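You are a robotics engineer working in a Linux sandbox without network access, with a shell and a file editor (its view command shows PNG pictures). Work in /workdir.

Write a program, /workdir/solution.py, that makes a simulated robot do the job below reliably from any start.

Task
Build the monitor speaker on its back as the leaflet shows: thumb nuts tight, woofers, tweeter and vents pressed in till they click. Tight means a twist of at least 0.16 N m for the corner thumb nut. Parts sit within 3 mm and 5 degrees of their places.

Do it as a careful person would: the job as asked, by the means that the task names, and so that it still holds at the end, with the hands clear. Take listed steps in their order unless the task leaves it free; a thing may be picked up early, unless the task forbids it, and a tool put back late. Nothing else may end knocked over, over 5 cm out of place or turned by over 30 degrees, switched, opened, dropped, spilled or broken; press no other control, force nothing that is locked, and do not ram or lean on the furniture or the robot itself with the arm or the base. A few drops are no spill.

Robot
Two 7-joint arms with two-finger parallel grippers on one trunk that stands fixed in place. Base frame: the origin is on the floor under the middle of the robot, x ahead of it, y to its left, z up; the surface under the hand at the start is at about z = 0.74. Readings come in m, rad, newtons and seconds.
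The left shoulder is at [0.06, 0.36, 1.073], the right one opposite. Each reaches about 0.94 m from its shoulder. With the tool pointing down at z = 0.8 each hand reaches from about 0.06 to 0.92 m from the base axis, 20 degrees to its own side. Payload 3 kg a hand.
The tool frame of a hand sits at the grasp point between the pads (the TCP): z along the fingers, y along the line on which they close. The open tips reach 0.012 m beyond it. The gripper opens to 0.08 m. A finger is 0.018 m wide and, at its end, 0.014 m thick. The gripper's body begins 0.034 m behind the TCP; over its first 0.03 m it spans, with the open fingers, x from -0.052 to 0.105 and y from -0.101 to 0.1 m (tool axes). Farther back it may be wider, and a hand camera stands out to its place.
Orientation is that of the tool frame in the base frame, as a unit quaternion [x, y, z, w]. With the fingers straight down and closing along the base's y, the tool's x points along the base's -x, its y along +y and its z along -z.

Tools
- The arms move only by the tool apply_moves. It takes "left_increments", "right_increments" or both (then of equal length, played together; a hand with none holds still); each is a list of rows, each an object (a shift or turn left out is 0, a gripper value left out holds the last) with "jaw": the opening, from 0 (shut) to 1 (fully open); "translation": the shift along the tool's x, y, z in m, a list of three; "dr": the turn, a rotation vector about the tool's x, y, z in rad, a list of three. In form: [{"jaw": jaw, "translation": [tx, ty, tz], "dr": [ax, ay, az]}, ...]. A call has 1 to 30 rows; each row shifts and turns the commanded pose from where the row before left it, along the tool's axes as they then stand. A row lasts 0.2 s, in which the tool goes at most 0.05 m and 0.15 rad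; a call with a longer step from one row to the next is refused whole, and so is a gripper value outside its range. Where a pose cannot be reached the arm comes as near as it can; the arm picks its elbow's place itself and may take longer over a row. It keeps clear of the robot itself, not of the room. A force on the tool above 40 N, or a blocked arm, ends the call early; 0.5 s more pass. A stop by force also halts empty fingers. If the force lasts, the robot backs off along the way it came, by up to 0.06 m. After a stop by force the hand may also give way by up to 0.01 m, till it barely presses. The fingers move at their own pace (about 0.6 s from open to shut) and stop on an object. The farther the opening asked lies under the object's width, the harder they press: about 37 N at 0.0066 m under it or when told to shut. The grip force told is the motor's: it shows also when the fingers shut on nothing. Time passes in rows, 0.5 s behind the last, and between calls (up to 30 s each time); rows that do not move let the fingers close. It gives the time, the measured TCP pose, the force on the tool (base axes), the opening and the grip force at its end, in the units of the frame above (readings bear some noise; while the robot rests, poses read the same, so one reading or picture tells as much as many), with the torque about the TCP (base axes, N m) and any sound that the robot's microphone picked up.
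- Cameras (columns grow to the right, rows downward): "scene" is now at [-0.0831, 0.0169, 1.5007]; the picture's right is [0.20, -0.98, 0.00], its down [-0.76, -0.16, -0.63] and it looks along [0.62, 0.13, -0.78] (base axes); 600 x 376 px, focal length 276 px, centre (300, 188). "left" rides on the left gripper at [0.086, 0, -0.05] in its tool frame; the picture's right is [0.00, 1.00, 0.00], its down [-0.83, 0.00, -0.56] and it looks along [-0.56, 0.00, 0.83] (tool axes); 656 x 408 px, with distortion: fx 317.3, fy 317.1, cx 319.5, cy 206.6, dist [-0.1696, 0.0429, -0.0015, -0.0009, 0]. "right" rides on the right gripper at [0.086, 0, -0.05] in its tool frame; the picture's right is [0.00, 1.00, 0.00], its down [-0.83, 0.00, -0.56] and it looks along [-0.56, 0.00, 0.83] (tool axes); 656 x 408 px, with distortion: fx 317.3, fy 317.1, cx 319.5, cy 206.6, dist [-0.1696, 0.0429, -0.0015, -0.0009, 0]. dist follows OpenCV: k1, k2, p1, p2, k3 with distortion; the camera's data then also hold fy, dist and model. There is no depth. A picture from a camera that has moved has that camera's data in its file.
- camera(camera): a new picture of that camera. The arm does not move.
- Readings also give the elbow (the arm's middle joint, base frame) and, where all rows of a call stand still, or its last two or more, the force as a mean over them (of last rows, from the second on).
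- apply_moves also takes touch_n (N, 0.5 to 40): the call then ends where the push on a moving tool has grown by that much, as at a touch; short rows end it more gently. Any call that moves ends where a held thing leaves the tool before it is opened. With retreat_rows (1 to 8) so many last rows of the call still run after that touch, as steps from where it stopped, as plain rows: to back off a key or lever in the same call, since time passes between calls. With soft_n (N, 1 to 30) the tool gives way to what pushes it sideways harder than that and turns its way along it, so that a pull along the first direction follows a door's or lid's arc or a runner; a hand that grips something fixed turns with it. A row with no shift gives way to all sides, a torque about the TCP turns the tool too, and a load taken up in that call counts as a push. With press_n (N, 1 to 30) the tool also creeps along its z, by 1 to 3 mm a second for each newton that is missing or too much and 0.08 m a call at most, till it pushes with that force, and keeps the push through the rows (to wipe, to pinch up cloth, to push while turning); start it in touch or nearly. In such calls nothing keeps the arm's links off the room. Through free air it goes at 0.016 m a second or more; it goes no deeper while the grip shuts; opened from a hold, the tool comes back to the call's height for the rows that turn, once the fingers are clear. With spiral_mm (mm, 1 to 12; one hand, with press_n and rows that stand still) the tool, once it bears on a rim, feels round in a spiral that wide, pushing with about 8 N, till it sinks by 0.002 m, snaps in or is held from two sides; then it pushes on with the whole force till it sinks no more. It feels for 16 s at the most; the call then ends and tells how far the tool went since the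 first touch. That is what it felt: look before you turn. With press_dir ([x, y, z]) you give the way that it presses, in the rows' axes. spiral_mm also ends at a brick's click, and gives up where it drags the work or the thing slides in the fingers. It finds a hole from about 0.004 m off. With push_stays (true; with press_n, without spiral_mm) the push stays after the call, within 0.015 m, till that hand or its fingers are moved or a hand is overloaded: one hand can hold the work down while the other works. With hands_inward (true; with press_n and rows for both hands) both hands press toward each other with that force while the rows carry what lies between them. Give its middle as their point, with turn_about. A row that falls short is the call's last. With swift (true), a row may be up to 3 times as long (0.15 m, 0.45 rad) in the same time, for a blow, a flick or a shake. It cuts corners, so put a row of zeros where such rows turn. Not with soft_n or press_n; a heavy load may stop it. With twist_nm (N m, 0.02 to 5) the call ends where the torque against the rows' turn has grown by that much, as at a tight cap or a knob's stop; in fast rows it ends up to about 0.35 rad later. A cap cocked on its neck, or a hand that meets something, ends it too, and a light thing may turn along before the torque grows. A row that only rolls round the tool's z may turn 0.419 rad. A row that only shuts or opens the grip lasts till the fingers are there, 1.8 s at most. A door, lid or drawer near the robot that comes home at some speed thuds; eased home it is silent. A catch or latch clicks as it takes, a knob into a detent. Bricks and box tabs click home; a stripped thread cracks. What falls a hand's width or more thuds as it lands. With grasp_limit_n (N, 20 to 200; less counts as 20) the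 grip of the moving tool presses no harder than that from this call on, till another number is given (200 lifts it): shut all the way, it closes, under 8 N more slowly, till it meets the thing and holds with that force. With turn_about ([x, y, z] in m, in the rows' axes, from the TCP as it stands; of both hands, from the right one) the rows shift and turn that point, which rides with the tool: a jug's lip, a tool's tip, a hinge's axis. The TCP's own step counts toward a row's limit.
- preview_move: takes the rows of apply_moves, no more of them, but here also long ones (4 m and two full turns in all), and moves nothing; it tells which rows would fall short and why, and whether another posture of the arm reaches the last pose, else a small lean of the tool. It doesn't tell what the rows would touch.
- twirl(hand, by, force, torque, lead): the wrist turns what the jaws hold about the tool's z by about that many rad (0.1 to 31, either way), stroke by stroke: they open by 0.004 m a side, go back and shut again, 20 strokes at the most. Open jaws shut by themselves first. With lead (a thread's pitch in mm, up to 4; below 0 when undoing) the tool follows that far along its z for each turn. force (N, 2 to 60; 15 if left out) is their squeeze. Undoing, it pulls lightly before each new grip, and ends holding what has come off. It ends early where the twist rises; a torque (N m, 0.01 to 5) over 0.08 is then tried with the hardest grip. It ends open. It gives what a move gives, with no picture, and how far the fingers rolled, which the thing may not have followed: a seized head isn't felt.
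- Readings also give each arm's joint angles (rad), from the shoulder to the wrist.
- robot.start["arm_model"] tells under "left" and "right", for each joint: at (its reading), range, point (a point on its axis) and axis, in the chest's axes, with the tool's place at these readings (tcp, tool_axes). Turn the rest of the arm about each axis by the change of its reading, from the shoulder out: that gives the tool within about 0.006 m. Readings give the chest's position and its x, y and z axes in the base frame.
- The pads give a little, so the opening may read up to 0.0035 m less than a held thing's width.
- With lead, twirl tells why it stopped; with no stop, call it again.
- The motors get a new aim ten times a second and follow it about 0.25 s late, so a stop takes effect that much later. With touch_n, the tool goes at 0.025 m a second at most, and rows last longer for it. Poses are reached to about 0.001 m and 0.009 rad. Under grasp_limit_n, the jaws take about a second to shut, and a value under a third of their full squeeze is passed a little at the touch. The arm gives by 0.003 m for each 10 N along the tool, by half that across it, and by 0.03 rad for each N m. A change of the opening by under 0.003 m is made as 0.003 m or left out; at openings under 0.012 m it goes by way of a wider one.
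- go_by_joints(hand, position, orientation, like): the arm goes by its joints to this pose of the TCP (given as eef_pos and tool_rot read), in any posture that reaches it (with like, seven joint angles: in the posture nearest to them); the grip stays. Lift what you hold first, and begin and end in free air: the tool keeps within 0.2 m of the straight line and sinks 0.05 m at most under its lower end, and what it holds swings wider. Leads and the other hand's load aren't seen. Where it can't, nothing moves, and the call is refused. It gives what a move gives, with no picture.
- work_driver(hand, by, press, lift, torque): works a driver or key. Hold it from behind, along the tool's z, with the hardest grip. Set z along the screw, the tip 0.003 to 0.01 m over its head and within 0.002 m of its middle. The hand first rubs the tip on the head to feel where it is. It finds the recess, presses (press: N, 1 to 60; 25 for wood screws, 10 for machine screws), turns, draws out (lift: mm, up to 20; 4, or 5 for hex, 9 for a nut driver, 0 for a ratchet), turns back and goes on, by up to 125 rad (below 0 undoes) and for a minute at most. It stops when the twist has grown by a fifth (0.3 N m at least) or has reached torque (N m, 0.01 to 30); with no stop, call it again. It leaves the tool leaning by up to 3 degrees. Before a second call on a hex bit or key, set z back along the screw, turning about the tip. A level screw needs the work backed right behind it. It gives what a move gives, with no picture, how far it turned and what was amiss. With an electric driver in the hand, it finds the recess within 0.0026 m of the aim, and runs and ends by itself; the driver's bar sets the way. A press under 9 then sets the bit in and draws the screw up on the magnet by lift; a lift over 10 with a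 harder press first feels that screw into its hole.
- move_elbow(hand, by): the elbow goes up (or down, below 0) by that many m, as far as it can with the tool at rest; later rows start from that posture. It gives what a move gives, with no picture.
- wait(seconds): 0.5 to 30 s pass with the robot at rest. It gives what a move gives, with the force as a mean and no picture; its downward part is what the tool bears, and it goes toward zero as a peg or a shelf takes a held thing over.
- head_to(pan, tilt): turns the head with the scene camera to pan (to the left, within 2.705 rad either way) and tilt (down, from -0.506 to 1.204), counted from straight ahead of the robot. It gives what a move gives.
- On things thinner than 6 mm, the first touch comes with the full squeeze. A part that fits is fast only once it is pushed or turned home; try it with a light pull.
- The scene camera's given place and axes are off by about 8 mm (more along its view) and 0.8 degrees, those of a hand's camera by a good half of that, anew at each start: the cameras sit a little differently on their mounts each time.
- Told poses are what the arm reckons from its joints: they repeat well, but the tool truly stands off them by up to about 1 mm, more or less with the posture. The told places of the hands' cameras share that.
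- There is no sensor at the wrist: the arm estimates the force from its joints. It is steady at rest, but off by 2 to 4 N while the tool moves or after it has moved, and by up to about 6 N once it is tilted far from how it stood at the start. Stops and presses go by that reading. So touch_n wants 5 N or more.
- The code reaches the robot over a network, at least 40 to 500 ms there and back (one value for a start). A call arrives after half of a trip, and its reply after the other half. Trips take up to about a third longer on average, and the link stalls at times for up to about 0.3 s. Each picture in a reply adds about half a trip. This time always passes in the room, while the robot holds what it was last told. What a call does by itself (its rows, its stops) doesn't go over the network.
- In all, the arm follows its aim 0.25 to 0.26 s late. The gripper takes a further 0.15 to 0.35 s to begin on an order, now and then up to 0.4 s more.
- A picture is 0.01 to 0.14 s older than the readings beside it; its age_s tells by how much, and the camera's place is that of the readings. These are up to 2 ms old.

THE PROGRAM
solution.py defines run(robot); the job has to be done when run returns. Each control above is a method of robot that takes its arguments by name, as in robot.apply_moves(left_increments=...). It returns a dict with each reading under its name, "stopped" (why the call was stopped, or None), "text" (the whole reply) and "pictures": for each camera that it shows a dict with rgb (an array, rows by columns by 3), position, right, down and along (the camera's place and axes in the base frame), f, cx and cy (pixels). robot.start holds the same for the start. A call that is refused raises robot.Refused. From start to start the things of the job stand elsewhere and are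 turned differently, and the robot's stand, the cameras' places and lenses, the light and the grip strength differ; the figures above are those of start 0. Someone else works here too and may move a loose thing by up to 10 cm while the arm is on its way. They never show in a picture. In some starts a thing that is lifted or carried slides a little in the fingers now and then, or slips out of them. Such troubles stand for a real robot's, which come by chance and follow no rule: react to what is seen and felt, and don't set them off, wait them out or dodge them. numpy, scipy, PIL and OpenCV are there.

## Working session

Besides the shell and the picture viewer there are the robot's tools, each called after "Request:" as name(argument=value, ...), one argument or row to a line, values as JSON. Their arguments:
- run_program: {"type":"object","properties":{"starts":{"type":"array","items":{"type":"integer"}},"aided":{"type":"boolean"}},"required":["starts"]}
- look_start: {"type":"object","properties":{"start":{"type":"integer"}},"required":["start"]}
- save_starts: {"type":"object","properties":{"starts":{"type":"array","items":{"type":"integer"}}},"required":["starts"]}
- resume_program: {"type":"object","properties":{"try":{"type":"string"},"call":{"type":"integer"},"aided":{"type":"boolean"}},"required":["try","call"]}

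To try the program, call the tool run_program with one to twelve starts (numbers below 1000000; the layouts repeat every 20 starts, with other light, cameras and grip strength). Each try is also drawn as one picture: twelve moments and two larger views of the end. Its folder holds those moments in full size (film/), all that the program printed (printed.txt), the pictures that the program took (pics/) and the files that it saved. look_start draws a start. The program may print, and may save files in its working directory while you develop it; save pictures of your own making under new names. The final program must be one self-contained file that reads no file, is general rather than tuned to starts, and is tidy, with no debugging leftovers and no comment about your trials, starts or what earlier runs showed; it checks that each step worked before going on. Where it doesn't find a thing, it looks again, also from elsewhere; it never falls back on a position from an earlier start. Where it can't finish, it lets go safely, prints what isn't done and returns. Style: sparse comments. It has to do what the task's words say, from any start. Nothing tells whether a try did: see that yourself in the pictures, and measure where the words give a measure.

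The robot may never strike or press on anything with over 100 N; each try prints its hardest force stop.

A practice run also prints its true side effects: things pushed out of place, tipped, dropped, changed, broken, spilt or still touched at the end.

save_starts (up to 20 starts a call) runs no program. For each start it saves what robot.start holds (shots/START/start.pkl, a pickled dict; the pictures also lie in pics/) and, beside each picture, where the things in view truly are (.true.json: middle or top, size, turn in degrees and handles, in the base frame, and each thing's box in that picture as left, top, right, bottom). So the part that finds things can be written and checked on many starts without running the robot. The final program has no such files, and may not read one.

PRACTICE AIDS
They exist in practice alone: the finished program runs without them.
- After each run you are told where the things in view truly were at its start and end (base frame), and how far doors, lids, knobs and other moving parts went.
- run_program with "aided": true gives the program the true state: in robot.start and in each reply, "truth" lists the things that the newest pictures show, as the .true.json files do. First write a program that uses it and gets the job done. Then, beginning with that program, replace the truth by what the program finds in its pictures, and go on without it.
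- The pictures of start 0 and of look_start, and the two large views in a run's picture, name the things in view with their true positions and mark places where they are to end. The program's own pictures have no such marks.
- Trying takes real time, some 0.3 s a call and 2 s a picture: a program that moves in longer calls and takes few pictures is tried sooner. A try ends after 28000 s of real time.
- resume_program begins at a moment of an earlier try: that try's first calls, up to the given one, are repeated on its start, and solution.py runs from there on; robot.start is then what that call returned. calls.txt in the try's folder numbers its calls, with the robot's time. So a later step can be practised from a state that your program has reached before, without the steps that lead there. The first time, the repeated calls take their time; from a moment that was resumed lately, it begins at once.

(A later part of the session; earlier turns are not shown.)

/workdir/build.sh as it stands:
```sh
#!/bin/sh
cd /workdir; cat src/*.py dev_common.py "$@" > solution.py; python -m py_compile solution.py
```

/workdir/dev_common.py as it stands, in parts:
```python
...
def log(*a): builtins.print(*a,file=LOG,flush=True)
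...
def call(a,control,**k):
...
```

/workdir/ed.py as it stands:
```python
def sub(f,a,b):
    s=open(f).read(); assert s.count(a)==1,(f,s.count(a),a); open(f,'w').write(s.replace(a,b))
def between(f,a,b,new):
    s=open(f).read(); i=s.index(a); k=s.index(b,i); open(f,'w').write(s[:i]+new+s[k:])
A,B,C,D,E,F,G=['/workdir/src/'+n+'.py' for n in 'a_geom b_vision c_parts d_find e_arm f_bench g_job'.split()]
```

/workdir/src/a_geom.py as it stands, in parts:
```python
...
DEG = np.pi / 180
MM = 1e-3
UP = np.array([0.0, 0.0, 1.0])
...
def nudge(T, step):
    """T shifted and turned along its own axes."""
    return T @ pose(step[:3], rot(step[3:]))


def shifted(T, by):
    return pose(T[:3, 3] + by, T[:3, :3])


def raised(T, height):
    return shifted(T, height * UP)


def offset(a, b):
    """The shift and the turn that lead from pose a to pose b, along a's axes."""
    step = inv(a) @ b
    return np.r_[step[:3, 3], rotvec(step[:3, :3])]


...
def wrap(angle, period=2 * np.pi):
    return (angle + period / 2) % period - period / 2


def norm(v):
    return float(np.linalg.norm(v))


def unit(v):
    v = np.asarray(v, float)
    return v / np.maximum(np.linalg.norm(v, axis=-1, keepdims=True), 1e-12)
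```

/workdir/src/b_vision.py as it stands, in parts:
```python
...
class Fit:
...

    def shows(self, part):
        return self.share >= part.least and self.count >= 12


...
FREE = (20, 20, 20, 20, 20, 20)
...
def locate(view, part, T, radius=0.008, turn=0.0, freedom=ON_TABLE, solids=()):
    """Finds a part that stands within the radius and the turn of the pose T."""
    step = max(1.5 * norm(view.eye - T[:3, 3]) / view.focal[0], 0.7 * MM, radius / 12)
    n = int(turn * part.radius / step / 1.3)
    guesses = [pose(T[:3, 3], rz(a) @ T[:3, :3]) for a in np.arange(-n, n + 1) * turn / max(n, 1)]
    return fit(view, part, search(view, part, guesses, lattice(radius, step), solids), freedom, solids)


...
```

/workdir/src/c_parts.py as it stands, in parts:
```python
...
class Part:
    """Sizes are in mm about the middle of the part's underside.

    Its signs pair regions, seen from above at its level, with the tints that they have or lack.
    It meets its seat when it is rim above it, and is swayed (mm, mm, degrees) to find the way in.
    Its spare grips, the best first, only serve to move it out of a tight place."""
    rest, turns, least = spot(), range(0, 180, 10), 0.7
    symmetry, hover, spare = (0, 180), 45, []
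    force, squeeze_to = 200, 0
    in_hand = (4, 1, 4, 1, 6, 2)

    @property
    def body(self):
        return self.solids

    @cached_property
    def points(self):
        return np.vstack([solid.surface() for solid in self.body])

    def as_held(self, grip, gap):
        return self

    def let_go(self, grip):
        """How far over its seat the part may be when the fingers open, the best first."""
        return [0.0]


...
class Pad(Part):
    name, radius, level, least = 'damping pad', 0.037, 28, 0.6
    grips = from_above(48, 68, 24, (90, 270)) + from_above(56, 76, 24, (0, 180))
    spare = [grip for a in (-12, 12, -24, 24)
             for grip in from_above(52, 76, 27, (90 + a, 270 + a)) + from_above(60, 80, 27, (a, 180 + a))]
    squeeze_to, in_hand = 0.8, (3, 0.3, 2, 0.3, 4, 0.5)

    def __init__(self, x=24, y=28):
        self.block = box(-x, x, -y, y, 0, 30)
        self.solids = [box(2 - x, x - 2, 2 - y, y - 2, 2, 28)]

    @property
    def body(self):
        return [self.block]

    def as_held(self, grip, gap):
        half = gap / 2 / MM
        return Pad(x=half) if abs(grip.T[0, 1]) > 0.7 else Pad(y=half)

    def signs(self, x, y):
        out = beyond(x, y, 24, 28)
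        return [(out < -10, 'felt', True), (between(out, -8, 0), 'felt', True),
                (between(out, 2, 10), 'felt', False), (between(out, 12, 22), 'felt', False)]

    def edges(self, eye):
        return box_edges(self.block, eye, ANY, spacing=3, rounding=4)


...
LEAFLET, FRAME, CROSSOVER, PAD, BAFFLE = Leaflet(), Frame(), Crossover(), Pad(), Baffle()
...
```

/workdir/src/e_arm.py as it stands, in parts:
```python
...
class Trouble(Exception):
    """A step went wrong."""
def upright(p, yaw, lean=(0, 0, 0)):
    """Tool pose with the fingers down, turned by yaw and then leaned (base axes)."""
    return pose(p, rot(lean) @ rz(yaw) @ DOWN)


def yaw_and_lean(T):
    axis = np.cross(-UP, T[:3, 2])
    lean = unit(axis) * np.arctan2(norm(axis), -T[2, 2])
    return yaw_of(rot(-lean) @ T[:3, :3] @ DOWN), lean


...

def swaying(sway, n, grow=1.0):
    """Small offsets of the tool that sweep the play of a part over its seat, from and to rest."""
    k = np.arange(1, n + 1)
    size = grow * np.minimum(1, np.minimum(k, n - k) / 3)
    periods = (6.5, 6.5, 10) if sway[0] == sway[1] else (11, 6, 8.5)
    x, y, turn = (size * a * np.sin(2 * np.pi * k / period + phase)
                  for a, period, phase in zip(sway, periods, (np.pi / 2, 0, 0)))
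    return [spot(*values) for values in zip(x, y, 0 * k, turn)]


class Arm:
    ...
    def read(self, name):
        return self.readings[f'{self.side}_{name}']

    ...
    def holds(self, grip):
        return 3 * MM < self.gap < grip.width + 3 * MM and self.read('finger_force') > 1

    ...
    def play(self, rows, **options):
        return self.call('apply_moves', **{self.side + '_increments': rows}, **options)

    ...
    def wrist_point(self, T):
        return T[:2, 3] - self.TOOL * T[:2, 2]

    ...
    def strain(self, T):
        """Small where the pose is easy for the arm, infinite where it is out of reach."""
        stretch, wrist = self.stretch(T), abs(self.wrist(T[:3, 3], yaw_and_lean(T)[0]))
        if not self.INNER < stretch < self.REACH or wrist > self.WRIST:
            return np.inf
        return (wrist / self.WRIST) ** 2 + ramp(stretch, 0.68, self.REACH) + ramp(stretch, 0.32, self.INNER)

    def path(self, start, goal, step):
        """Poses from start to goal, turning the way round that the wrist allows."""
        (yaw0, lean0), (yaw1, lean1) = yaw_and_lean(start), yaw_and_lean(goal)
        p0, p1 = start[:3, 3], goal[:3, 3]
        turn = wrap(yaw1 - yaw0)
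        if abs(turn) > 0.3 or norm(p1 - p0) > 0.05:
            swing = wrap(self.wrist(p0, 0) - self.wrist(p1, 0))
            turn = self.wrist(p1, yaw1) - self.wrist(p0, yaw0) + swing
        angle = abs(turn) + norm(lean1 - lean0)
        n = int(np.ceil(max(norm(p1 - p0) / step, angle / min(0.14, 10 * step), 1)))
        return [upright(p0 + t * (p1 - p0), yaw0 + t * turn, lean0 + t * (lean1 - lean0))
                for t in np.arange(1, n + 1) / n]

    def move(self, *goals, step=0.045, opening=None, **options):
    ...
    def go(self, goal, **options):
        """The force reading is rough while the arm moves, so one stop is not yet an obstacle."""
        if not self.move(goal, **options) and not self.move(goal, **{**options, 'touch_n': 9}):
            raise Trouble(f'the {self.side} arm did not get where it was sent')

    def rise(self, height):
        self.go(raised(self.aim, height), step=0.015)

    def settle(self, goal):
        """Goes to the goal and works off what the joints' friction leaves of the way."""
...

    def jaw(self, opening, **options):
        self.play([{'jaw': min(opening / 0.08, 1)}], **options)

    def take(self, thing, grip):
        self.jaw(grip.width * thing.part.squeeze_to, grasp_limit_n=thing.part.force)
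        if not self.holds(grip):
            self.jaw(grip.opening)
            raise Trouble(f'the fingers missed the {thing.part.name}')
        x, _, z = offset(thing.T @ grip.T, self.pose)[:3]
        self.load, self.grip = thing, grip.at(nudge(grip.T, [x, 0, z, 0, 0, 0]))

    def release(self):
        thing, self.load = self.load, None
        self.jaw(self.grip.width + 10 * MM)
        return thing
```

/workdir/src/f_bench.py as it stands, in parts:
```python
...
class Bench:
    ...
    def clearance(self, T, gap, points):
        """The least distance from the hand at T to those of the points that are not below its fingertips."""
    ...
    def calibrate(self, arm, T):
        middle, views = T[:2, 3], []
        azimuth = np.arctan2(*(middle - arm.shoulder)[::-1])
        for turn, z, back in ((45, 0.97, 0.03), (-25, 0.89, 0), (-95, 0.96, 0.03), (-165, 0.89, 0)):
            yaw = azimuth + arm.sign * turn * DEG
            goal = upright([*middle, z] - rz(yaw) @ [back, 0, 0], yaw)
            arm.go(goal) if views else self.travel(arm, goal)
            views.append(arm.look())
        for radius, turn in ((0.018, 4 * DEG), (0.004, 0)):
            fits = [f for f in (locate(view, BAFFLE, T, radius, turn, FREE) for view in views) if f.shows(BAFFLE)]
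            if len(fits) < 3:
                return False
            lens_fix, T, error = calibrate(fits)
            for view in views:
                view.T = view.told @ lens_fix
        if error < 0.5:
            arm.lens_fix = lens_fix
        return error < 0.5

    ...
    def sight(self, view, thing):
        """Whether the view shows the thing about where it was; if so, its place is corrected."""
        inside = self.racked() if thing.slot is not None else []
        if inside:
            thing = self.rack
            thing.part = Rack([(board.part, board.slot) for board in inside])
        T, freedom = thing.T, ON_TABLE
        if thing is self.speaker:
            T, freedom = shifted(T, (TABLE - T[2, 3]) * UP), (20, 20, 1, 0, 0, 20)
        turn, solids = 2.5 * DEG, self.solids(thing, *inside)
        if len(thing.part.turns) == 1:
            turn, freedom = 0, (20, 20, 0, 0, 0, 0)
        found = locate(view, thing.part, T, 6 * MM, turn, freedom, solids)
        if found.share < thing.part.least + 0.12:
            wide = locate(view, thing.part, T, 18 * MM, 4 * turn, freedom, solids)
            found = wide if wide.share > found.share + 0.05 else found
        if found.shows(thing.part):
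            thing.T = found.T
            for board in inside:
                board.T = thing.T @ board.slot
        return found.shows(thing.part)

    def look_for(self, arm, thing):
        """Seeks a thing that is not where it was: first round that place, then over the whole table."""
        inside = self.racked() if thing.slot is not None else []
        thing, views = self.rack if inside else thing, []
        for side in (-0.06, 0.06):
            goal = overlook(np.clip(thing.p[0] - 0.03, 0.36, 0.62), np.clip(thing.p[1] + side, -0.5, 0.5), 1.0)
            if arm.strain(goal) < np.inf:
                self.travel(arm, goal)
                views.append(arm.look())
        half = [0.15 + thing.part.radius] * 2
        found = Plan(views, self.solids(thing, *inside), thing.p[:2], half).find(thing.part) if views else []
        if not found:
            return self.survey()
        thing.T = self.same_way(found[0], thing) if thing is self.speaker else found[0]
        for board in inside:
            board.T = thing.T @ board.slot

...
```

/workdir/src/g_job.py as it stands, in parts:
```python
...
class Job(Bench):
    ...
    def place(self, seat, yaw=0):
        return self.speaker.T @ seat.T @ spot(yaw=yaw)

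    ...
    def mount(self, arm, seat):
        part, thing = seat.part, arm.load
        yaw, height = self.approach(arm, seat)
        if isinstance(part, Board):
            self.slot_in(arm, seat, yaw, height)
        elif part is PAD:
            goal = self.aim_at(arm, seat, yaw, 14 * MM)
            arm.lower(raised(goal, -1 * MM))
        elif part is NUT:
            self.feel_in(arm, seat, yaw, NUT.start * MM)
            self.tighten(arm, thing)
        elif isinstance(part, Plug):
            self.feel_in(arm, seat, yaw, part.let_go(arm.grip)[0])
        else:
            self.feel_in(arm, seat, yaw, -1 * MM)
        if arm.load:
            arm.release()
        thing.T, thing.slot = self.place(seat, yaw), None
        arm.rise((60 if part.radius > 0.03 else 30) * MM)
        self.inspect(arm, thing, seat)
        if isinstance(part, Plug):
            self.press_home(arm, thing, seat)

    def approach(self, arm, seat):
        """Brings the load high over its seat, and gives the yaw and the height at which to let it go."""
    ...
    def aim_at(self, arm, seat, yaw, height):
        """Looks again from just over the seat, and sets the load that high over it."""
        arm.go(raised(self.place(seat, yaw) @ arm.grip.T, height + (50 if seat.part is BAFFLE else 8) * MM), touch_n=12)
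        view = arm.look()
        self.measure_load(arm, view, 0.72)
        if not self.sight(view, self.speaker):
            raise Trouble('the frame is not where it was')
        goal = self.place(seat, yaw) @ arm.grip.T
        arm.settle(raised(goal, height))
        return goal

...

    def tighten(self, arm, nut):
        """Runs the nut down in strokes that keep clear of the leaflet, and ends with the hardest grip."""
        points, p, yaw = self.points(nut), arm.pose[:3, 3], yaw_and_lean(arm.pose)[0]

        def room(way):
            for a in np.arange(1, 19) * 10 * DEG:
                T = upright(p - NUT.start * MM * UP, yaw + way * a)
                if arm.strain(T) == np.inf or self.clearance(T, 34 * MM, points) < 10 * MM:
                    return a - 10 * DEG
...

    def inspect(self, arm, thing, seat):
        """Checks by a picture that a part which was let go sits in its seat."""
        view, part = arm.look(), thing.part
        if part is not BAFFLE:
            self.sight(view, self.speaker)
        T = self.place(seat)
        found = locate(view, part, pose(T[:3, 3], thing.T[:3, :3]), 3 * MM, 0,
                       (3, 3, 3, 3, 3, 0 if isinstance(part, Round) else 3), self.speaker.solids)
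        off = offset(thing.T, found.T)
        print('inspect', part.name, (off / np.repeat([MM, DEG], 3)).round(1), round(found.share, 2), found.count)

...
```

```bash
cd /workdir && awk '/====== .* thumb/{n++} n>=2' runs/018_start47/log.txt | awk '/====== .* tweeter/{exit} 1' | grep -E "=====|twirl.*stopped|grasp|->|inspect |loc.*speaker" | cut -c1-220 | sed 's/force=20 torqu=0.17 lead=0.8//'; awk '/====== .* thumb/{n++} n==4' runs/018_start47/log.txt | grep twirl | awk '{printf "%s %s %s %s|", $5,$9,$10,$11}' | head -c 700; echo; awk '/====== .* tweeter/{n++} n==1' runs/018_start47/log.txt | head -110 | tail -96 | cut -c1-150
```

```text
====== 404 thumb nut [-104.   49.]
  #414 914s r x1 grasp=200 [ 684.8 -384.9  755.7] -12.7 [-1. -0.  1.] g21.1 38N 
 loc 82 speaker frame [-2.45 -5.65 -0.21] [0.   0.   1.17] 0.12 n34
 loc 82 speaker frame [  2.78 -20.39   0.69] [ 0.    0.   -8.35] 0.98 n275
 loc 83 speaker frame [-0.24 -1.03  0.55] [ 0.    0.   -0.06] 0.87 n170
   -> True [-105.    48.2   97.5] [ -0.3  -0.3 -74.7]
  #455 1132s r twirl by=3  [ 673.  -178.   849.3] 66.3 [-3. -1.  1.] g34.3 0N fingers rolled: 1.885 | strokes: 3 | stopped: the twist at the wrist rose to the torque asked for
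  #457 1136s r x1 grasp=200 [ 672.8 -178.7  849.9] 129.8 [-2. -1. -1.] g21.1 38N 
  #461 1145s r x1 grasp=200 [ 672.7 -178.7  849.5] 129.7 [ 0.  0. -2.] g21.3 38N 
-- inspect right thumb nut 
 loc 84 speaker frame [-1.33 -1.49  0.51] [ 0.    0.   -1.11] 0.89 n192
PRINT inspect thumb nut [-2.4  0.  -1.1  1.8 -2.1 -0. ] 0.86 30
====== 466 thumb nut [104. -49.]
  #476 1169s r x1 grasp=200 [ 511.8 -263.3  756. ] 4.9 [-2. -1.  1.] g21.4 38N 
 loc 86 speaker frame [1.55 0.52 0.15] [0.   0.   0.08] 0.96 n107
 loc 87 speaker frame [ 0.01 -0.15  0.09] [ 0.    0.   -0.08] 0.92 n112
   -> False [103.4 -50.  103.4] [  0.1  -0.2 -15. ]
 loc 88 speaker frame [ 0.11 -0.24 -0.05] [0.   0.   0.02] 0.97 n136
 loc 89 speaker frame [-0.14 -0.03  0.37] [ 0.    0.   -0.01] 0.92 n114
   -> False [104.4 -49.  103.4] [  0.2  -0.  -15. ]
 loc 90 speaker frame [-0.17  0.2   0.13] [0. 0. 0.] 0.97 n136
 loc 91 speaker frame [ 0.16 -0.13  0.25] [ 0.    0.   -0.01] 0.92 n110
   -> True [104.4 -47.8  96.9] [  0.   -0.2 -15. ]
  #541 1429s r twirl by=3  [687.   48.9 851.9] 106.3 [-1. -0.  1.] g34.3 0N fingers rolled: 1.885 | strokes: 3 | stopped: the twist at the wrist rose to the torque asked for
  #543 1432s r x1 grasp=200 [688.6  48.8 852.3] 176.7 [-4. -5.  1.] g21.3 38N 
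  #547 1441s r x1 grasp=200 [688.5  49.3 851.8] 176.9 [0. 2. 2.] g21.1 38N 
-- inspect right thumb nut 
 loc 92 speaker frame [-0.88 -1.42 -0.06] [ 0.    0.   -0.55] 0.97 n98
PRINT inspect thumb nut [-3.9  0.1  1.6  0.6 -1.3 -0. ] 0.9 43
====== 552 thumb nut [104.  49.]
  #560 1463s r x1 grasp=200 [ 478.8 -324.8  754.7] 47.5 [-1. -0.  2.] g21.1 38N 
 loc 94 speaker frame [-0.57  0.89 -0.38] [ 0.    0.   -0.08] 0.98 n105
 loc 95 speaker frame [ 0.25 -0.17  0.04] [0.   0.   0.02] 0.86 n95
   -> False [105.1  47.4 102.3] [ -0.2   0.1 -45.1]
 loc 96 speaker frame [ 0.17 -0.1  -0.04] [ 0.    0.   -0.01] 0.96 n136
 loc 97 speaker frame [ 0.04 -0.14 -0.09] [ 0.    0.   -0.02] 0.86 n96
   -> False [103.1  48.2 101.7] [ -0.1   0.1 -45.2]
 loc 98 speaker frame [-0.15  0.2   0.06] [0. 0. 0.] 0.96 n137
 loc 99 speaker frame [-0.2  -0.6  -0.06] [ 0.    0.   -0.01] 0.89 n104
   -> True [102.2  49.7  97.8] [  0.3  -0.1 -44.9]
  #730 2108s r x1 grasp=200 [600.7   7.1 848.9] 140.8 [ 2. -0.  0.] g21.1 38N 
  #734 2115s r x1 grasp=200 [600.4   7.9 848.9] 140.7 [-1. -1. -0.] g21.1 38N 
-- inspect right thumb nut 
 loc 100 speaker frame [-0.73  2.73  0.2 ] [ 0.    0.   -1.59] 0.95 n108
PRINT inspect thumb nut [ 3.1 -2.6  0.8 -1.2  0.7  0. ] 0.21 10
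by=0.873 [600.2 8. 853.2]|by=0.873 [600.5 6.8 853.2]|by=0.873 [599.5 7.6 853.2]|by=0.873 [600.3 7.3 853.3]|by=0.873 [600.1 6.9 853.|by=0.873 [600.6 7.3 853.5]|by=0.873 [600.1 6.8 853.|by=0.873 [600.5 7.5 853.1]|by=0.873 [600.6 7.6 852.6]|by=0.873 [600.2 7.9 852.8]|by=0.873 [600.2 6.5 852.9]|by=0.873 [600.2 7.6 852.5]|by=0.873 [599.6 7.3 852.4]|by=0.873 [600.4 7.5 852.4]|by=0.873 [599.9 7.4 851.9]|by=0.873 [600.5 7.2 852.4]|by=0.873 [601.3 7.5 852.|by=0.873 [600.4 6.8 852.4]|by=0.873 [600.4 7.5 851.7]|by=0.873 [599.7 7.3 851.9]|by=0.873 [600.7 7.3 851.8]|by=0.873 [600.4 7.4 851.8]|by=0.873 [600.1 6.8 851.7]|by=0.873 [600.5 7.8 851.5]|by=0.873 [599.8 7.3 851.4]|by=0.873 [601.2 7.1 851.4]|by=0.
  #751 2142s r x4  [ 584.1 -215.6  929.5] 60.4 [ 0. -1. -2.] g34.7 38N 
  #752 2143s r x4  [678.5 -61.6 930.4] 64.2 [-1.  1. -2.] g34.7 38N 
 held 102 tweeter [ 0.8  0.5 -0.6] [-0.3 -1.6  0. ] 1.00 n28
 loc 102 speaker frame [ 0.12 -0.63  0.57] [ 0.    0.   -0.02] 0.98 n225
-- aim_at right   
  #754 2147s r x2 touch=12 [678.7 -61.9 869.8] 64.2 [-2. -1.  1.] g34.7 38N 
 held 103 tweeter [-0.1  0.1  0.2] [0.3 0.3 0. ] 0.96 n27
 loc 103 speaker frame [-0.61  0.06  0.26] [ 0.    0.   -0.01] 0.92 n152
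  #756 2148s r x1 touch=12 [678.1 -62.1 862.3] 64.1 [-1.  0.  0.] g34.7 38N 
  #757 2149s r x1  [678.1 -62.1 862.3] 64.2 [-1. -0.  1.] g34.7 38N 
  #758 2150s r x1  [678.9 -61.8 861.3] 64.2 [-2. -0. -0.] g34.7 38N 
-- sway_down right   
  #759 2152s r x24 touch=7 [678.5 -61.4 856.8] 64.2 [-3. -2.  0.] g34.7 38N stopped in row 10 (right hand): TOUCH
  #760 2157s r x18 press=6 [678.6 -61.6 846. ] 64.2 [-3. -5.  6.] g34.7 38N 
   -> True [ 0.1 -0.1 81.4] [  -0.1    0.3 -105. ]
  #761 2158s r x1 touch=7 [678.6 -61.6 846. ] 64.2 [-2. -3.  4.] g34.7 38N 
  #762 2159s r x1  [678.4 -61.4 846.1] 64.3 [-1. -0.  0.] g45.6 0N 
  #763 2160s r x3  [678.3 -61.6 874. ] 64.2 [-0. -0. -1.] g45.6 0N 
-- inspect right tweeter 
 loc 104 speaker frame [-0.05  0.19  0.22] [0.   0.   0.03] 0.91 n162
 loc 104 tweeter [0.09 0.2  1.33] [ 1.64 -0.48  0.  ] 1.00 n27
PRINT inspect tweeter [ 0.1  0.4  1.3  1.6 -0.6  0. ] 1.0 27
-- press_home right tweeter 
  #765 2162s r x1 touch=12 [677.5 -61.6 861.2] 64.1 [-1. -0.  2.] g21.6 0N 
  #766 2163s r x1 touch=12 [677.4 -61.5 857.3] 64.3 [-1.  1.  2.] g21.6 0N 
  #767 2164s r x1  [677.6 -62.6 858.3] 64.3 [-1.  1.  0.] g21.6 0N 
  #768 2164s r x1  [677.4 -61.3 859.5] 64.3 [-0.  0. -0.] g21.6 0N 
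  #769 2165s r x1  [677.3 -62.4 859.1] 64.3 [-0.  0. -0.] g21.6 0N 
  #770 2166s r x2 touch=7 [677.4 -62.5 855.2] 64.3 [0. 0. 1.] g21.6 0N stopped in row 2 (right hand): TOUCH
  #771 2168s r x1 touch=7 [677.7 -62.  855.2] 63.8 [-0.  0.  0.] g21.6 0N stopped in row 1 (right hand): TOUCH
  #772 2170s r x8 press=14 [678.  -61.8 855. ] 63.8 [-6. -3. 15.] g21.6 0N 
  #773 2172s r x8 press=26 [678.  -62.  853.9] 63.8 [-11.  -6.  26.] g22.3 3N heard: snap
  #774 2173s r x3  [677.4 -62.2 869.8] 63.8 [-0. -0. -2.] g21.6 0N 
  #775 2175s r x1 touch=9 [678.6 -62.4 883.6] 63.8 [-0. -0. -2.] g21.6 0N 
====== 775 bass vent [  0. -36.]
-- pick right bass vent 
  #776 2176s r x2  [678.1 -61.8 929.8] 63.9 [ 1. -0. -1.] g21.6 0N 
  #777 2178s r x9  [ 400.  -278.   929.1] 132.5 [ 0.  1. -2.] g33.7 0N 
  #778 2184s r x3 touch=12 [ 400.2 -277.8  798.7] 132.1 [-1.  2. -0.] g33.7 0N 
 loc 105 bass vent [-0.61 -1.01  0.  ] [0.   0.   0.16] 0.95 n63
  #780 2186s r x1 touch=12 [ 399.2 -278.5  773.9] 132.1 [0. 0. 1.] g33.7 0N 
  #781 2187s r x1  [ 399.3 -278.7  773.8] 132.1 [0. 0. 1.] g33.7 0N 
  #782 2188s r x1  [ 399.3 -277.6  774.8] 132.1 [0. 1. 0.] g33.7 0N 
  #783 2188s r x1  [ 399.2 -277.7  774.7] 132.1 [0. 0. 0.] g33.7 0N 
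  #784 2190s r x5 touch=8 [ 399.4 -278.8  754.1] 132.1 [0. 1. 0.] g33.7 0N 
  #785 2191s r x1 grasp=200 [ 399.2 -278.8  754.1] 132.1 [ 0.  1. -0.] g15.8 38N 
  #786 2193s r x3  [ 398.9 -278.4  784. ] 132.1 [-0. -0. -2.] g15.8 38N 
-- hand_over right
  #787 2194s r x4  [ 398.6 -277.7  930. ] 132.1 [-2. -0. -1.] g15.8 38N 
  #788 2197s r x11  [450.2   0.3 959.6] 90.3 [-1. -1. -3.] g15.8 38N 
  #789 2202s l x17  [ 452.6   69.5 1033.3] -89.6 [ 0.  3. -0.] g42.3 0N 
  #790 2204s l x1 touch=10 [451.8  40.3 999. ] -89.6 [ 0.  5. -0.] g42.3 0N 
 held 106 bass vent [-2.2  0.5  0. ] [-0.1  0.9  0.2] 0.60 n28
  #792 2206s l x1 touch=8 [452.1  24.  980.5] -89.6 [ 1.  5. -0.] g42.3 0N 
  #793 2208s l x1 grasp=200 [450.5  23.8 980.4] -90.0 [-3.  5.  0.] g23.5 38N 
  #794 2210s r x1  [452.2   0.2 959.7] 89.7 [ 0.  0. -2.] g25.7 0N 
  #795 2211s r x3  [449.9 -33.9 997. ] 90.1 [-0.  1. -3.] g25.7 0N 
  #796 2215s r x17  [ 348.6 -499.9 1050. ] -0.2 [ 1.  1. -1.] g25.7 0N 
-- approach left 
  #797 2219s l x14  [714.2 -49.2 930.2] -161.1 [-0.  2.  1.] g23.5 38N 
 held 107 bass vent [ 0.4 -0.1 -0.6] [ 0.2 -0.8 -0. ] 0.90 n44
 loc 107 speaker frame [0.36 0.92 0.21] [ 0.   0.  -0.1] 0.97 n172
-- aim_at left   
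  #799 2222s l x2 touch=12 [713.7 -49.5 883.4] -161.0 [-1.  2.  1.] g23.5 38N 
 held 108 bass vent [-0.4  0.3  0.1] [-0.  -0.1 -0. ] 0.69 n34
 loc 108 speaker frame [ 0.11 -0.24  0.28] [ 0.    0.   -0.01] 0.94 n132
  #801 2224s l x1 touch=12 [713.6 -49.7 875.5] -161.0 [-1.  2.  2.] g23.5 38N 
  #802 2225s l x1  [713.6 -49.6 875.5] -161.0 [-1.  2.  2.] g23.5 38N 
  #803 2226s l x1  [712.4 -49.7 875.4] -161.5 [-0.  2.  2.] g23.5 38N 
  #804 2226s l x1  [711.8 -50.5 875.9] -161.5 [-0.  2.  2.] g23.5 38N 
-- sway_down left   
  #805 2232s l x24 touch=7 [711.7 -50.  866. ] -161.5 [0. 2. 1.] g23.5 38N 
   -> True [ -0.  -36.1  87.6] [  0.    0.  -90.1]
  #806 2234s l x5 touch=7 [712.3 -49.6 845.8] -161.5 [0. 2. 1.] g23.5 38N 
  #807 2235s l x1  [712.3 -49.6 845.8] -161.5 [-0.  2.  1.] g33.5 0N 
  #808 2236s l x3  [711.4 -49.7 875.7] -161.5 [-1.  2.  1.] g33.5 0N 
-- inspect left bass vent 
 loc 109 speaker frame [-0.09 -0.26  0.22] [ 0.    0.   -0.01] 0.96 n133
 loc 109 bass vent [1.16 0.47 2.43] [0.22 0.38 0.  ] 0.78 n25
PRINT inspect bass vent [ 1.1 -0.2  2.4  0.3  0.3  0. ] 0.78 25
-- press_home left bass vent 
  #810 2237s l x1 touch=12 [711.4 -50.  864.6] -161.6 [-1.  1.  1.] g9.2 0N 
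  #811 2238s l x1 touch=12 [711.5 -49.8 860. ] -161.5 [-0.  1.  1.] g9.2 0N 
  #812 2239s l x1  [712.7 -49.7 861.5] -161.5 [0. 1. 1.] g9.2 0N 
  #813 2240s l x1  [711.8 -49.6 861.4] -161.5 [0. 1. 1.] g9.2 0N 
  #814 2241s l x2 touch=7 [711.8 -50.4 854.6] -161.1 [-0.  2.  4.] g9.2 0N 
  #815 2243s l x8 press=14 [711.8 -50.4 854.4] -161.1 [-4.  4. 14.] g9.2 0N 
  #816 2246s l x8 press=26 [711.7 -50.4 853.3] -161.1 [-8.  7. 26.] g9.2 1N heard: snap
  #817 2247s l x3  [712.7 -49.6 868.8] -161.0 [0. 2. 1.] g9.2 0N 
  #818 2248s l x1 touch=9 [711.3 -50.5 883.6] -161.1 [0. 2. 0.] g9.2 0N 
====== 818 bass vent [ 0. 36.]
-- pick right bass vent 
  #819 2249s l x2  [711.6 -51.1 929.8] -161.5 [0. 2. 1.] g9.2 0N 
  #820 2254s l x21  [ 352.5  501.4 1050.1] 0.0 [0. 1. 1.] g9.2 0N 
  #821 2257s r x11  [ 514.3 -457.9  930.9] -81.5 [-1.  0.  0.] g33.7 0N 
  #822 2263s r x3 touch=12 [ 514.1 -457.8  800.4] -81.4 [ 0. -1.  1.] g33.7 0N 
```

```bash
cd /workdir && awk '/====== .* thumb/{n++} n>=3' runs/018_start47/log.txt | grep -A4 "sway_down" | grep -v "^--" | cut -c1-130 | head -26; python - <<'X'
from ed import *
# calibration: the camera may sit a centimetre off along its view
sub(F,'''            fits = [f for f in (locate(view, BAFFLE, T, radius, turn, FREE) for view in views) if f.shows(BAFFLE)]
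            if len(fits) < 3:
''','''            tries = [(locate(view, BAFFLE, raised(T, z * MM), radius, turn, FREE) for z in (0, -8, 8)) for view in views]
            fits = [f for f in (next((f for f in fits if f.share > 0.8), None) for fits in tries) if f]
            if len(fits) < 3:
''')
# sight
between(F,"        found = locate(view, thing.part, T, 6 * MM","    def look_for",'''        found = locate(view, thing.part, T, 6 * MM, turn, freedom, solids)
        seen = found.shows(thing.part)
        if found.share < thing.part.least + 0.12:
            wide = locate(view, thing.part, T, 18 * MM, 4 * turn, freedom, solids)
            unmoved = norm(offset(found.T, wide.T)[:3]) < 1 * MM and norm(offset(found.T, T)[:3]) < 3 * MM
            found = wide if wide.share > found.share + 0.05 else found
            seen = found.shows(thing.part, 0.65 if unmoved else 1)
        if seen:
            thing.T = found.T
            for board in inside:
                board.T = thing.T @ board.slot
        return seen

''')
sub(B,'''    def shows(self, part):
        return self.share >= part.least and''','''    def shows(self, part, strictness=1.0):
        return self.share >= strictness * part.least and''')
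# pads are squeezed in the air
sub(C,"    force, squeeze_to = 200, 0\n","    soft = False\n")
sub(C,"    squeeze_to, in_hand = 0.8, (3,","    soft, in_hand = True, (3,")
sub(E,'''        self.jaw(grip.width * thing.part.squeeze_to, grasp_limit_n=thing.part.force)
        if not self.holds(grip):
''','''        x, _, z = offset(thing.T @ grip.T, self.pose)[:3]
        if thing.part.soft:
            self.jaw(grip.width - 6 * MM)
            self.rise(4 * MM)
        self.jaw(0.7 * grip.width if thing.part.soft else 0, grasp_limit_n=200)
        if not self.holds(grip):
''')
sub(E,'''        x, _, z = offset(thing.T @ grip.T, self.pose)[:3]
        self.load, self.grip''','''        self.load, self.grip''')
sub(E,'''        self.play([{'jaw': min(opening / 0.08, 1)}], **options)
''','''        if self.play([{'jaw': min(opening / 0.08, 1)}], **options)['stopped']:
            self.aim = self.pose
''')
# paths keep away from the shoulder
sub(E,'''        return [upright(p0 + t * (p1 - p0), yaw0 + t * turn, lean0 + t * (lean1 - lean0))
                for t in np.arange(1, n + 1) / n]
''','''        poses = [upright(p0 + t * (p1 - p0), yaw0 + t * turn, lean0 + t * (lean1 - lean0))
                 for t in np.linspace(0, 1, n + 1)]
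        spokes = [self.wrist_point(T) - self.shoulder for T in poses]
        least = min(self.INNER, norm(spokes[0]), norm(spokes[-1]))
        poses = [shifted(T, [*unit(d) * max(0, least - norm(d)), 0]) for T, d in zip(poses, spokes)]
        if any(norm(offset(a, b)[:3]) > 0.049 for a, b in zip(poses, poses[1:])):
            return self.path(start, goal, 0.8 * step)
        return poses[1:]
''')
sub(E,'''"""Poses from start to goal, turning the way round that the wrist allows."""''','''"""Poses from start to goal that keep off the shoulder and turn the way that the wrist allows."""''')
sub(E,'''        if not self.INNER < stretch < self.REACH or wrist > self.WRIST:
''','''        if not self.INNER < stretch < self.REACH or wrist > self.WRIST or self.wrist_point(T)[0] < 0.2:
''')
sub(G,'''        if not self.sight(view, self.speaker):
            raise Trouble('the frame is not where it was')
        goal = self.place(seat, yaw) @ arm.grip.T
        arm.settle''','''        if not self.sight(view, self.speaker):
            yaw, _ = self.approach(arm, seat)
            arm.go(raised(self.place(seat, yaw) @ arm.grip.T, height + 8 * MM), touch_n=12)
        goal = self.place(seat, yaw) @ arm.grip.T
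        arm.settle''')
between(G,"    def tighten","    def inspect",'''    def stroke_room(self, arm, T):
        """The yaw at which a stroke about the pose T begins, and how far it may turn."""
        points, yaw = self.points(self.speaker, arm.load), yaw_and_lean(T)[0]

        def room(way):
            for a in np.arange(1, 19) * 10 * DEG:
                turned = upright(T[:3, 3], yaw + way * a)
                if arm.strain(turned) == np.inf or self.clearance(turned, 32 * MM, points) < 10 * MM:
                    return a - 10 * DEG
            return np.pi

        back, on = room(1), room(-1)
        if back + on < 0.5:
            raise Trouble('there is no room to turn it')
        stroke = min(back + on, 3.2)
        return yaw + stroke * back / (back + on), stroke

    def tighten(self, arm, seat):
        """Runs the nut down with a light grip, and twists it home with the hardest."""
        T = upright(self.place(seat)[:3, 3] + 16 * MM * UP, yaw_and_lean(arm.pose)[0])
        first, stroke = self.stroke_room(arm, T)
        arm.roll(max(0, wrap(yaw_and_lean(T)[0] - first + stroke / 2) + stroke / 2))
        arm.release()
        arm.settle(upright(T[:3, 3], first - stroke))
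        for rolled in np.arange(0, 42, stroke):
            arm.stroke(stroke, 20)
        self.twist_home(arm, stroke)
        arm.jaw(32 * MM, grasp_limit_n=200)
        arm.go(upright(arm.aim[:3, 3], yaw_and_lean(T)[0]))

''')
sub(G,"self.tighten(arm, thing)","self.tighten(arm, seat)")
sub(E,'''    def jaw(self''','''    def roll(self, angle, before=(), **options):
        """Turns about the fingers' axis, clockwise from above, after the rows given."""
        self.play([*before, *rolling(angle), {}, {}], **options)
        self.aim = nudge(self.aim, [0, 0, 0, 0, 0, angle])

    def stroke(self, angle, force):
        """Opens, turns back by the angle, grips again and turns on with a slight push."""
        self.aim = nudge(self.aim, [0, 0, 0, 0, 0, -angle])
        self.roll(angle, [{'jaw': 0.38}, {'translation': [0, 0, -1 * MM]}, *rolling(-angle), {'jaw': 0},
                          {'translation': [0, 0, 1 * MM]}], grasp_limit_n=force)

    def jaw(self''')
sub(E,'''def swaying(''','''def rolling(angle):
    n = int(abs(angle) / 0.41) + 1
    return [{'dr': [0, 0, angle / n]}] * n


def swaying(''')
X
cat > dev_x3.py <<'E'
RESUME=('018_start47',325)
def nut_truth(arm):
    r=arm.call('camera',camera=arm.side); t=r['truth']; t=t['things'] if isinstance(t,dict) else t
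    t=[x for x in t if 'nut' in x['name'] and x['centre'][2]>.8]
    return [(np.round(np.array(x['centre'])*1e3,1).tolist(),x['yaw']) for x in t]
def mz(arm,n=1): return np.array([arm.call('wait',seconds=.5)[arm.side+'_moment'][2] for _ in range(n)])
_stroke=Arm.stroke
def stroke(a,angle,force):
    _stroke(a,angle,force); m=a.read('moment')[2]; log('STROKE',force,m,nut_truth(a))
Arm.stroke=stroke
def twist_home(j,arm,stroke):
    for force in (20,28,200,200):
        arm.stroke(stroke,force); log('MZ closed',mz(arm,4), arm.call('wait',seconds=3)[arm.side+'_moment'])
        arm.jaw(.03); log('MZ open',mz(arm,4),arm.call('wait',seconds=3)[arm.side+'_moment'])
    arm.roll(-stroke)
    for tq in (.17,.22,.3):
        arm.call('twirl',hand=arm.side,by=.6,force=40,torque=tq); log('TWIRL',nut_truth(arm))
    raise SystemExit
Job.twist_home=twist_home
_r2=run
def run(robot):
    try: _r2(robot)
    except SystemExit: pass
E
./build.sh dev_x3.py
```

```text
  #485 1185s r x24 touch=7 [689.9  47.9 861.4] 111.4 [-3.  0.  4.] g21.4 38N stopped in row 19 (right hand): TOUCH
  #486 1189s r x18 press=6 [691.3  48.7 861.4] 111.4 [-3.  0.  6.] g21.4 37N 
  #487 1193s r x18 press=6 [691.1  48.4 861.4] 111.4 [-4. -1.  7.] g21.4 38N 
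   -> False [103.4 -50.  103.4] [  0.1  -0.2 -15. ]
  #498 1208s r x24 touch=7 [689.5  49.5 861.4] 111.5 [-1. -2.  1.] g21.4 38N stopped in row 19 (right hand): TOUCH
  #499 1212s r x18 press=6 [690.2  49.8 861.3] 111.4 [-3. -2.  7.] g21.4 38N 
  #500 1216s r x18 press=6 [689.8  49.4 861.4] 111.4 [-2. -2.  6.] g21.4 38N 
   -> False [104.4 -49.  103.4] [  0.2  -0.  -15. ]
  #511 1230s r x24 touch=7 [689.3  49.3 861.5] 111.4 [ 0. -0.  1.] g21.4 38N stopped in row 17 (right hand): TOUCH
  #512 1234s r x18 press=6 [689.6  49.3 861.4] 111.4 [-2.  0.  6.] g21.4 38N 
  #513 1238s r x18 press=6 [688.6  49.1 854.8] 111.4 [-6. -1.  7.] g21.4 38N 
   -> True [104.4 -47.8  96.9] [  0.   -0.2 -15. ]
  #568 1477s r x24 touch=7 [599.8  10.5 860.2] 110.7 [-0.  1.  3.] g21.1 38N stopped in row 18 (right hand): TOUCH
  #569 1482s r x18 press=6 [600.7  12.1 860.2] 110.7 [-2. -1.  7.] g21.1 38N 
  #570 1486s r x18 press=6 [600.7  11.8 860.2] 110.7 [-2.  0.  7.] g21.1 38N 
   -> False [105.1  47.4 102.3] [ -0.2   0.1 -45.1]
  #581 1501s r x24 touch=7 [600.2   9.2 860.5] 110.6 [-0. -1. -0.] g21.1 38N stopped in row 23 (right hand): TOUCH
  #582 1505s r x18 press=6 [600.8  10.  860.3] 110.7 [-2. -1.  6.] g21.1 38N 
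  #583 1510s r x18 press=6 [600.9   9.3 860.2] 110.6 [-1. -2.  6.] g21.1 38N 
   -> False [103.1  48.2 101.7] [ -0.1   0.1 -45.2]
  #594 1525s r x24 touch=7 [600.3   8.6 860.6] 110.7 [ 0. -0. -1.] g21.1 38N stopped in row 24 (right hand): TOUCH
  #595 1529s r x18 press=6 [600.8   9.2 860.1] 110.8 [-3. -2.  6.] g21.1 38N 
  #596 1533s r x18 press=6 [600.1   7.2 856.7] 110.8 [-3. -5.  6.] g21.1 38N 
   -> True [102.2  49.7  97.8] [  0.3  -0.1 -44.9]
  #759 2152s r x24 touch=7 [678.5 -61.4 856.8] 64.2 [-3. -2.  0.] g34.7 38N stopped in row 10 (right hand): TOUCH
  #760 2157s r x18 press=6 [678.6 -61.6 846. ] 64.2 [-3. -5.  6.] g34.7 38N 
```

Request:
resume_program(
  try="018_start47",
  call=325,
  aided=true,
)

```text
start 47: the program ran to its end; ended at 882 s after 113 calls; force stops 0; side effects: none; picture: runs/019_start47/film.png
truly, at the start (base frame, m): speaker frame middle [0.677, -0.041, 0.792], turned 121.0 degrees; crossover board middle [0.459, -0.166, 0.75], turned -78.0 degrees; damping pad middle [0.384, 0.273, 0.755], turned -59.0 degrees; damping pad middle [0.522, 0.257, 0.755], turned 23.0 degrees; long side board middle [0.654, 0.221, 0.783], turned -84.0 degrees; long side board middle [0.699, 0.225, 0.783], turned -84.0 degrees; short side board middle [0.604, 0.274, 0.783], turned -84.0 degrees; short side board middle [0.615, 0.159, 0.783], turned -84.0 degrees; front baffle middle [0.462, 0.011, 0.758], turned -105.0 degrees; corner thumb nut middle [0.643, -0.224, 0.747], turned 167.0 degrees; corner thumb nut middle [0.511, -0.263, 0.747], turned 31.0 degrees; corner thumb nut middle [0.479, -0.324, 0.747], turned 6.0 degrees; corner thumb nut middle [0.685, -0.384, 0.747], turned 155.0 degrees; tweeter middle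 [0.585, -0.215, 0.752], turned 62.0 degrees; bass vent middle [0.516, -0.468, 0.751], turned 98.0 degrees; bass vent middle [0.392, -0.269, 0.751], turned -48.0 degrees
truly, at the end (base frame, m): speaker frame middle [0.679, -0.04, 0.792], turned 120.0 degrees; crossover board middle [0.678, -0.04, 0.764], turned -60.0 degrees; damping pad middle [0.647, 0.013, 0.769], turned -61.0 degrees; long side board middle [0.721, -0.015, 0.789], turned -60.0 degrees; long side board middle [0.636, -0.064, 0.789], turned -60.0 degrees; short side board middle [0.627, 0.05, 0.789], turned -150.0 degrees; short side board middle [0.73, -0.13, 0.789], turned -150.0 degrees; front baffle middle [0.679, -0.039, 0.828], turned 120.0 degrees; corner thumb nut middle [0.643, -0.224, 0.747], turned 167.0 degrees; corner thumb nut middle [0.773, -0.106, 0.84], turned 5.0 degrees; corner thumb nut middle [0.479, -0.324, 0.747], turned 6.0 degrees; tweeter middle [0.585, -0.215, 0.752], turned 62.0 degrees; bass vent middle [0.516, -0.468, 0.751], turned 98.0 degrees; bass vent middle [0.392, -0.269, 0.751], turned -48.0 degrees; woofer middle [0.612, -0.419, 0.759], turned 16.0 degrees; woofer middle [0.632, -0.297, 0.759], turned 174.0 degrees
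```

```bash
cd /workdir; awk '/-- tighten/{n++} n>=1' runs/019_start47/log.txt | grep -v "wait" | cut -c1-190 | sed 's/grasp=//'
```

```text
-- tighten right 
  #348 647s r x5  [ 771.7 -107.7  854.6] -38.4 [ 4. -1. -0.] g21.1 38N 
  #349 648s r x1  [ 771.6 -107.7  854.4] -38.4 [-0. -1. -0.] g32.0 0N 
  #350 650s r x1 touch=12 [ 772.9 -105.   848.4] -38.4 [-2. -2.  0.] g32.0 0N 
  #351 650s r x1  [ 772.9 -104.9  848.9] -38.8 [-1. -0. -1.] g32.0 0N 
  #352 657s r x22 20 [ 773.6 -106.7  849.4] -39.0 [ 1. -3. -2.] g21.4 19N 
STROKE 20 0.06 [([773.0, -106.0, 845.0], 156.0)]
  #354 664s r x22 20 [ 774.4 -108.7  850. ] -39.3 [-1. -5.  2.] g21.4 18N 
STROKE 20 0.06 [([772.0, -107.0, 845.0], -26.0)]
  #356 670s r x22 20 [ 774.4 -108.1  849.7] -39.2 [-1. -5. -0.] g21.4 17N 
STROKE 20 -0.02 [([773.0, -106.0, 844.0], 155.0)]
  #358 678s r x22 20 [ 774.4 -107.9  849.3] -38.8 [ 5. -4. -2.] g21.4 17N 
STROKE 20 -0.03 [([772.0, -106.0, 844.0], -25.0)]
  #360 685s r x22 20 [ 774.1 -106.5  849.3] -39.2 [ 0. -0. -1.] g21.4 17N 
STROKE 20 -0.05 [([773.0, -105.0, 843.0], 155.0)]
  #362 691s r x22 20 [ 774.1 -106.4  849.4] -39.2 [ 1. -2.  1.] g21.4 18N 
STROKE 20 -0.08 [([773.0, -105.0, 843.0], -25.0)]
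  #364 698s r x22 20 [ 774.  -107.   849.4] -39.2 [ 2. -1. -0.] g21.4 18N 
STROKE 20 -0.04 [([773.0, -106.0, 842.0], 155.0)]
  #366 704s r x22 20 [ 774.4 -107.2  849.8] -39.0 [ 1. -2.  1.] g21.3 17N 
STROKE 20 -0.06 [([773.0, -106.0, 842.0], -26.0)]
  #368 712s r x22 20 [ 774.6 -107.8  849.3] -39.3 [-0. -5.  0.] g21.3 18N 
STROKE 20 0.0 [([773.0, -106.0, 841.0], 154.0)]
  #370 719s r x22 20 [ 774.7 -108.3  849.3] -39.2 [ 0. -4.  1.] g21.3 17N 
STROKE 20 -0.05 [([772.0, -106.0, 841.0], -26.0)]
  #372 726s r x22 20 [ 774.6 -107.6  849.4] -39.3 [-0. -4. -0.] g21.3 18N 
STROKE 20 0.0 [([773.0, -106.0, 840.0], 154.0)]
  #374 733s r x22 20 [ 773.6 -107.1  849.5] -39.2 [-2. -4. -0.] g21.8 19N 
STROKE 20 -0.04 [([773.0, -107.0, 840.0], 24.0)]
  #376 740s r x22 20 [ 773.2 -106.5  849.5] -39.0 [-0. -3. -2.] g21.8 21N 
STROKE 20 -0.04 [([773.0, -106.0, 840.0], 21.0)]
  #378 746s r x22 20 [ 773.2 -106.9  849.2] -39.2 [-2. -3.  1.] g21.8 20N 
STROKE 20 0.12 [([772.0, -106.0, 840.0], 19.0)]
  #380 753s r x22 20 [ 773.3 -106.7  849.3] -38.8 [ 2. -3.  1.] g21.8 20N 
STROKE 20 0.12 [([773.0, -106.0, 840.0], 19.0)]
MZ closed [0.06 0.04 0.02 0.09] [0.13, -0.1, 0.05]
  #387 763s r x1  [ 773.3 -105.5  849.3] -38.8 [ 0. -1.  0.] g29.8 0N 
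MZ open [-0.04 -0.05 -0.04 -0.03] [0.16, -0.06, -0.04]
  #393 777s r x22 28 [ 773.3 -106.3  849.2] -39.0 [-0. -2. -2.] g21.6 23N 
STROKE 28 0.17 [([772.0, -106.0, 840.0], 15.0)]
MZ closed [0.13 0.12 0.11 0.1 ] [-0.13, 0.07, 0.13]
  #400 787s r x1  [ 773.3 -105.3  849. ] -39.0 [-1. -1. -1.] g29.6 0N 
MZ open [-0.04 -0.04 -0.05 -0.04] [0.11, -0.1, -0.03]
  #406 801s r x22 200 [ 773.2 -107.   849.3] -39.0 [-2. -5. -2.] g21.1 38N 
STROKE 200 0.01 [([772.0, -106.0, 840.0], 7.0)]
MZ closed [ 0.05  0.06  0.06 -0.01] [0.22, -0.26, 0.03]
  #413 811s r x1  [ 773.3 -105.4  849.4] -38.7 [-1. -2. -2.] g29.9 0N 
MZ open [0.06 0.06 0.06 0.07] [0.2, -0.06, 0.06]
  #419 825s r x22 200 [ 772.9 -107.1  849.4] -39.2 [-5. -4.  1.] g21.1 38N 
STROKE 200 0.09 [([772.0, -106.0, 840.0], 4.0)]
MZ closed [ 0.    0.   -0.06  0.02] [0.17, -0.48, 0.04]
  #426 835s r x1  [ 773.4 -105.5  849.3] -38.6 [-3. -1. -1.] g29.9 0N 
MZ open [0.05 0.04 0.06 0.05] [0.04, -0.33, 0.05]
  #432 846s r x10  [ 773.1 -105.3  849.1] 144.5 [-0. -1. -1.] g29.9 0N 
  #433 858s r twirl by=0.6 force=40 torqu=0.17 [ 773.7 -106.   849.3] 141.5 [-1. -1. -2.] g34.0 0N fingers rolled: 0.035 | strokes: 2 | stopped: the twist at the wrist rose to the torque ask
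TWIRL [([773.0, -105.0, 840.0], 5.0)]
  #435 870s r twirl by=0.6 force=40 torqu=0.22 [ 773.5 -106.3  849.2] 139.4 [-1. -0. -1.] g33.2 0N fingers rolled: 0.035 | strokes: 2 | stopped: the twist at the wrist rose to the torque ask
TWIRL [([773.0, -106.0, 840.0], 5.0)]
  #437 882s r twirl by=0.6 force=40 torqu=0.3 [ 773.3 -106.7  849.2] 136.2 [-2. -0. -1.] g33.2 0N fingers rolled: 0.017 | strokes: 2 | stopped: the twist at the wrist rose to the torque aske
TWIRL [([773.0, -106.0, 840.0], 5.0)]
```

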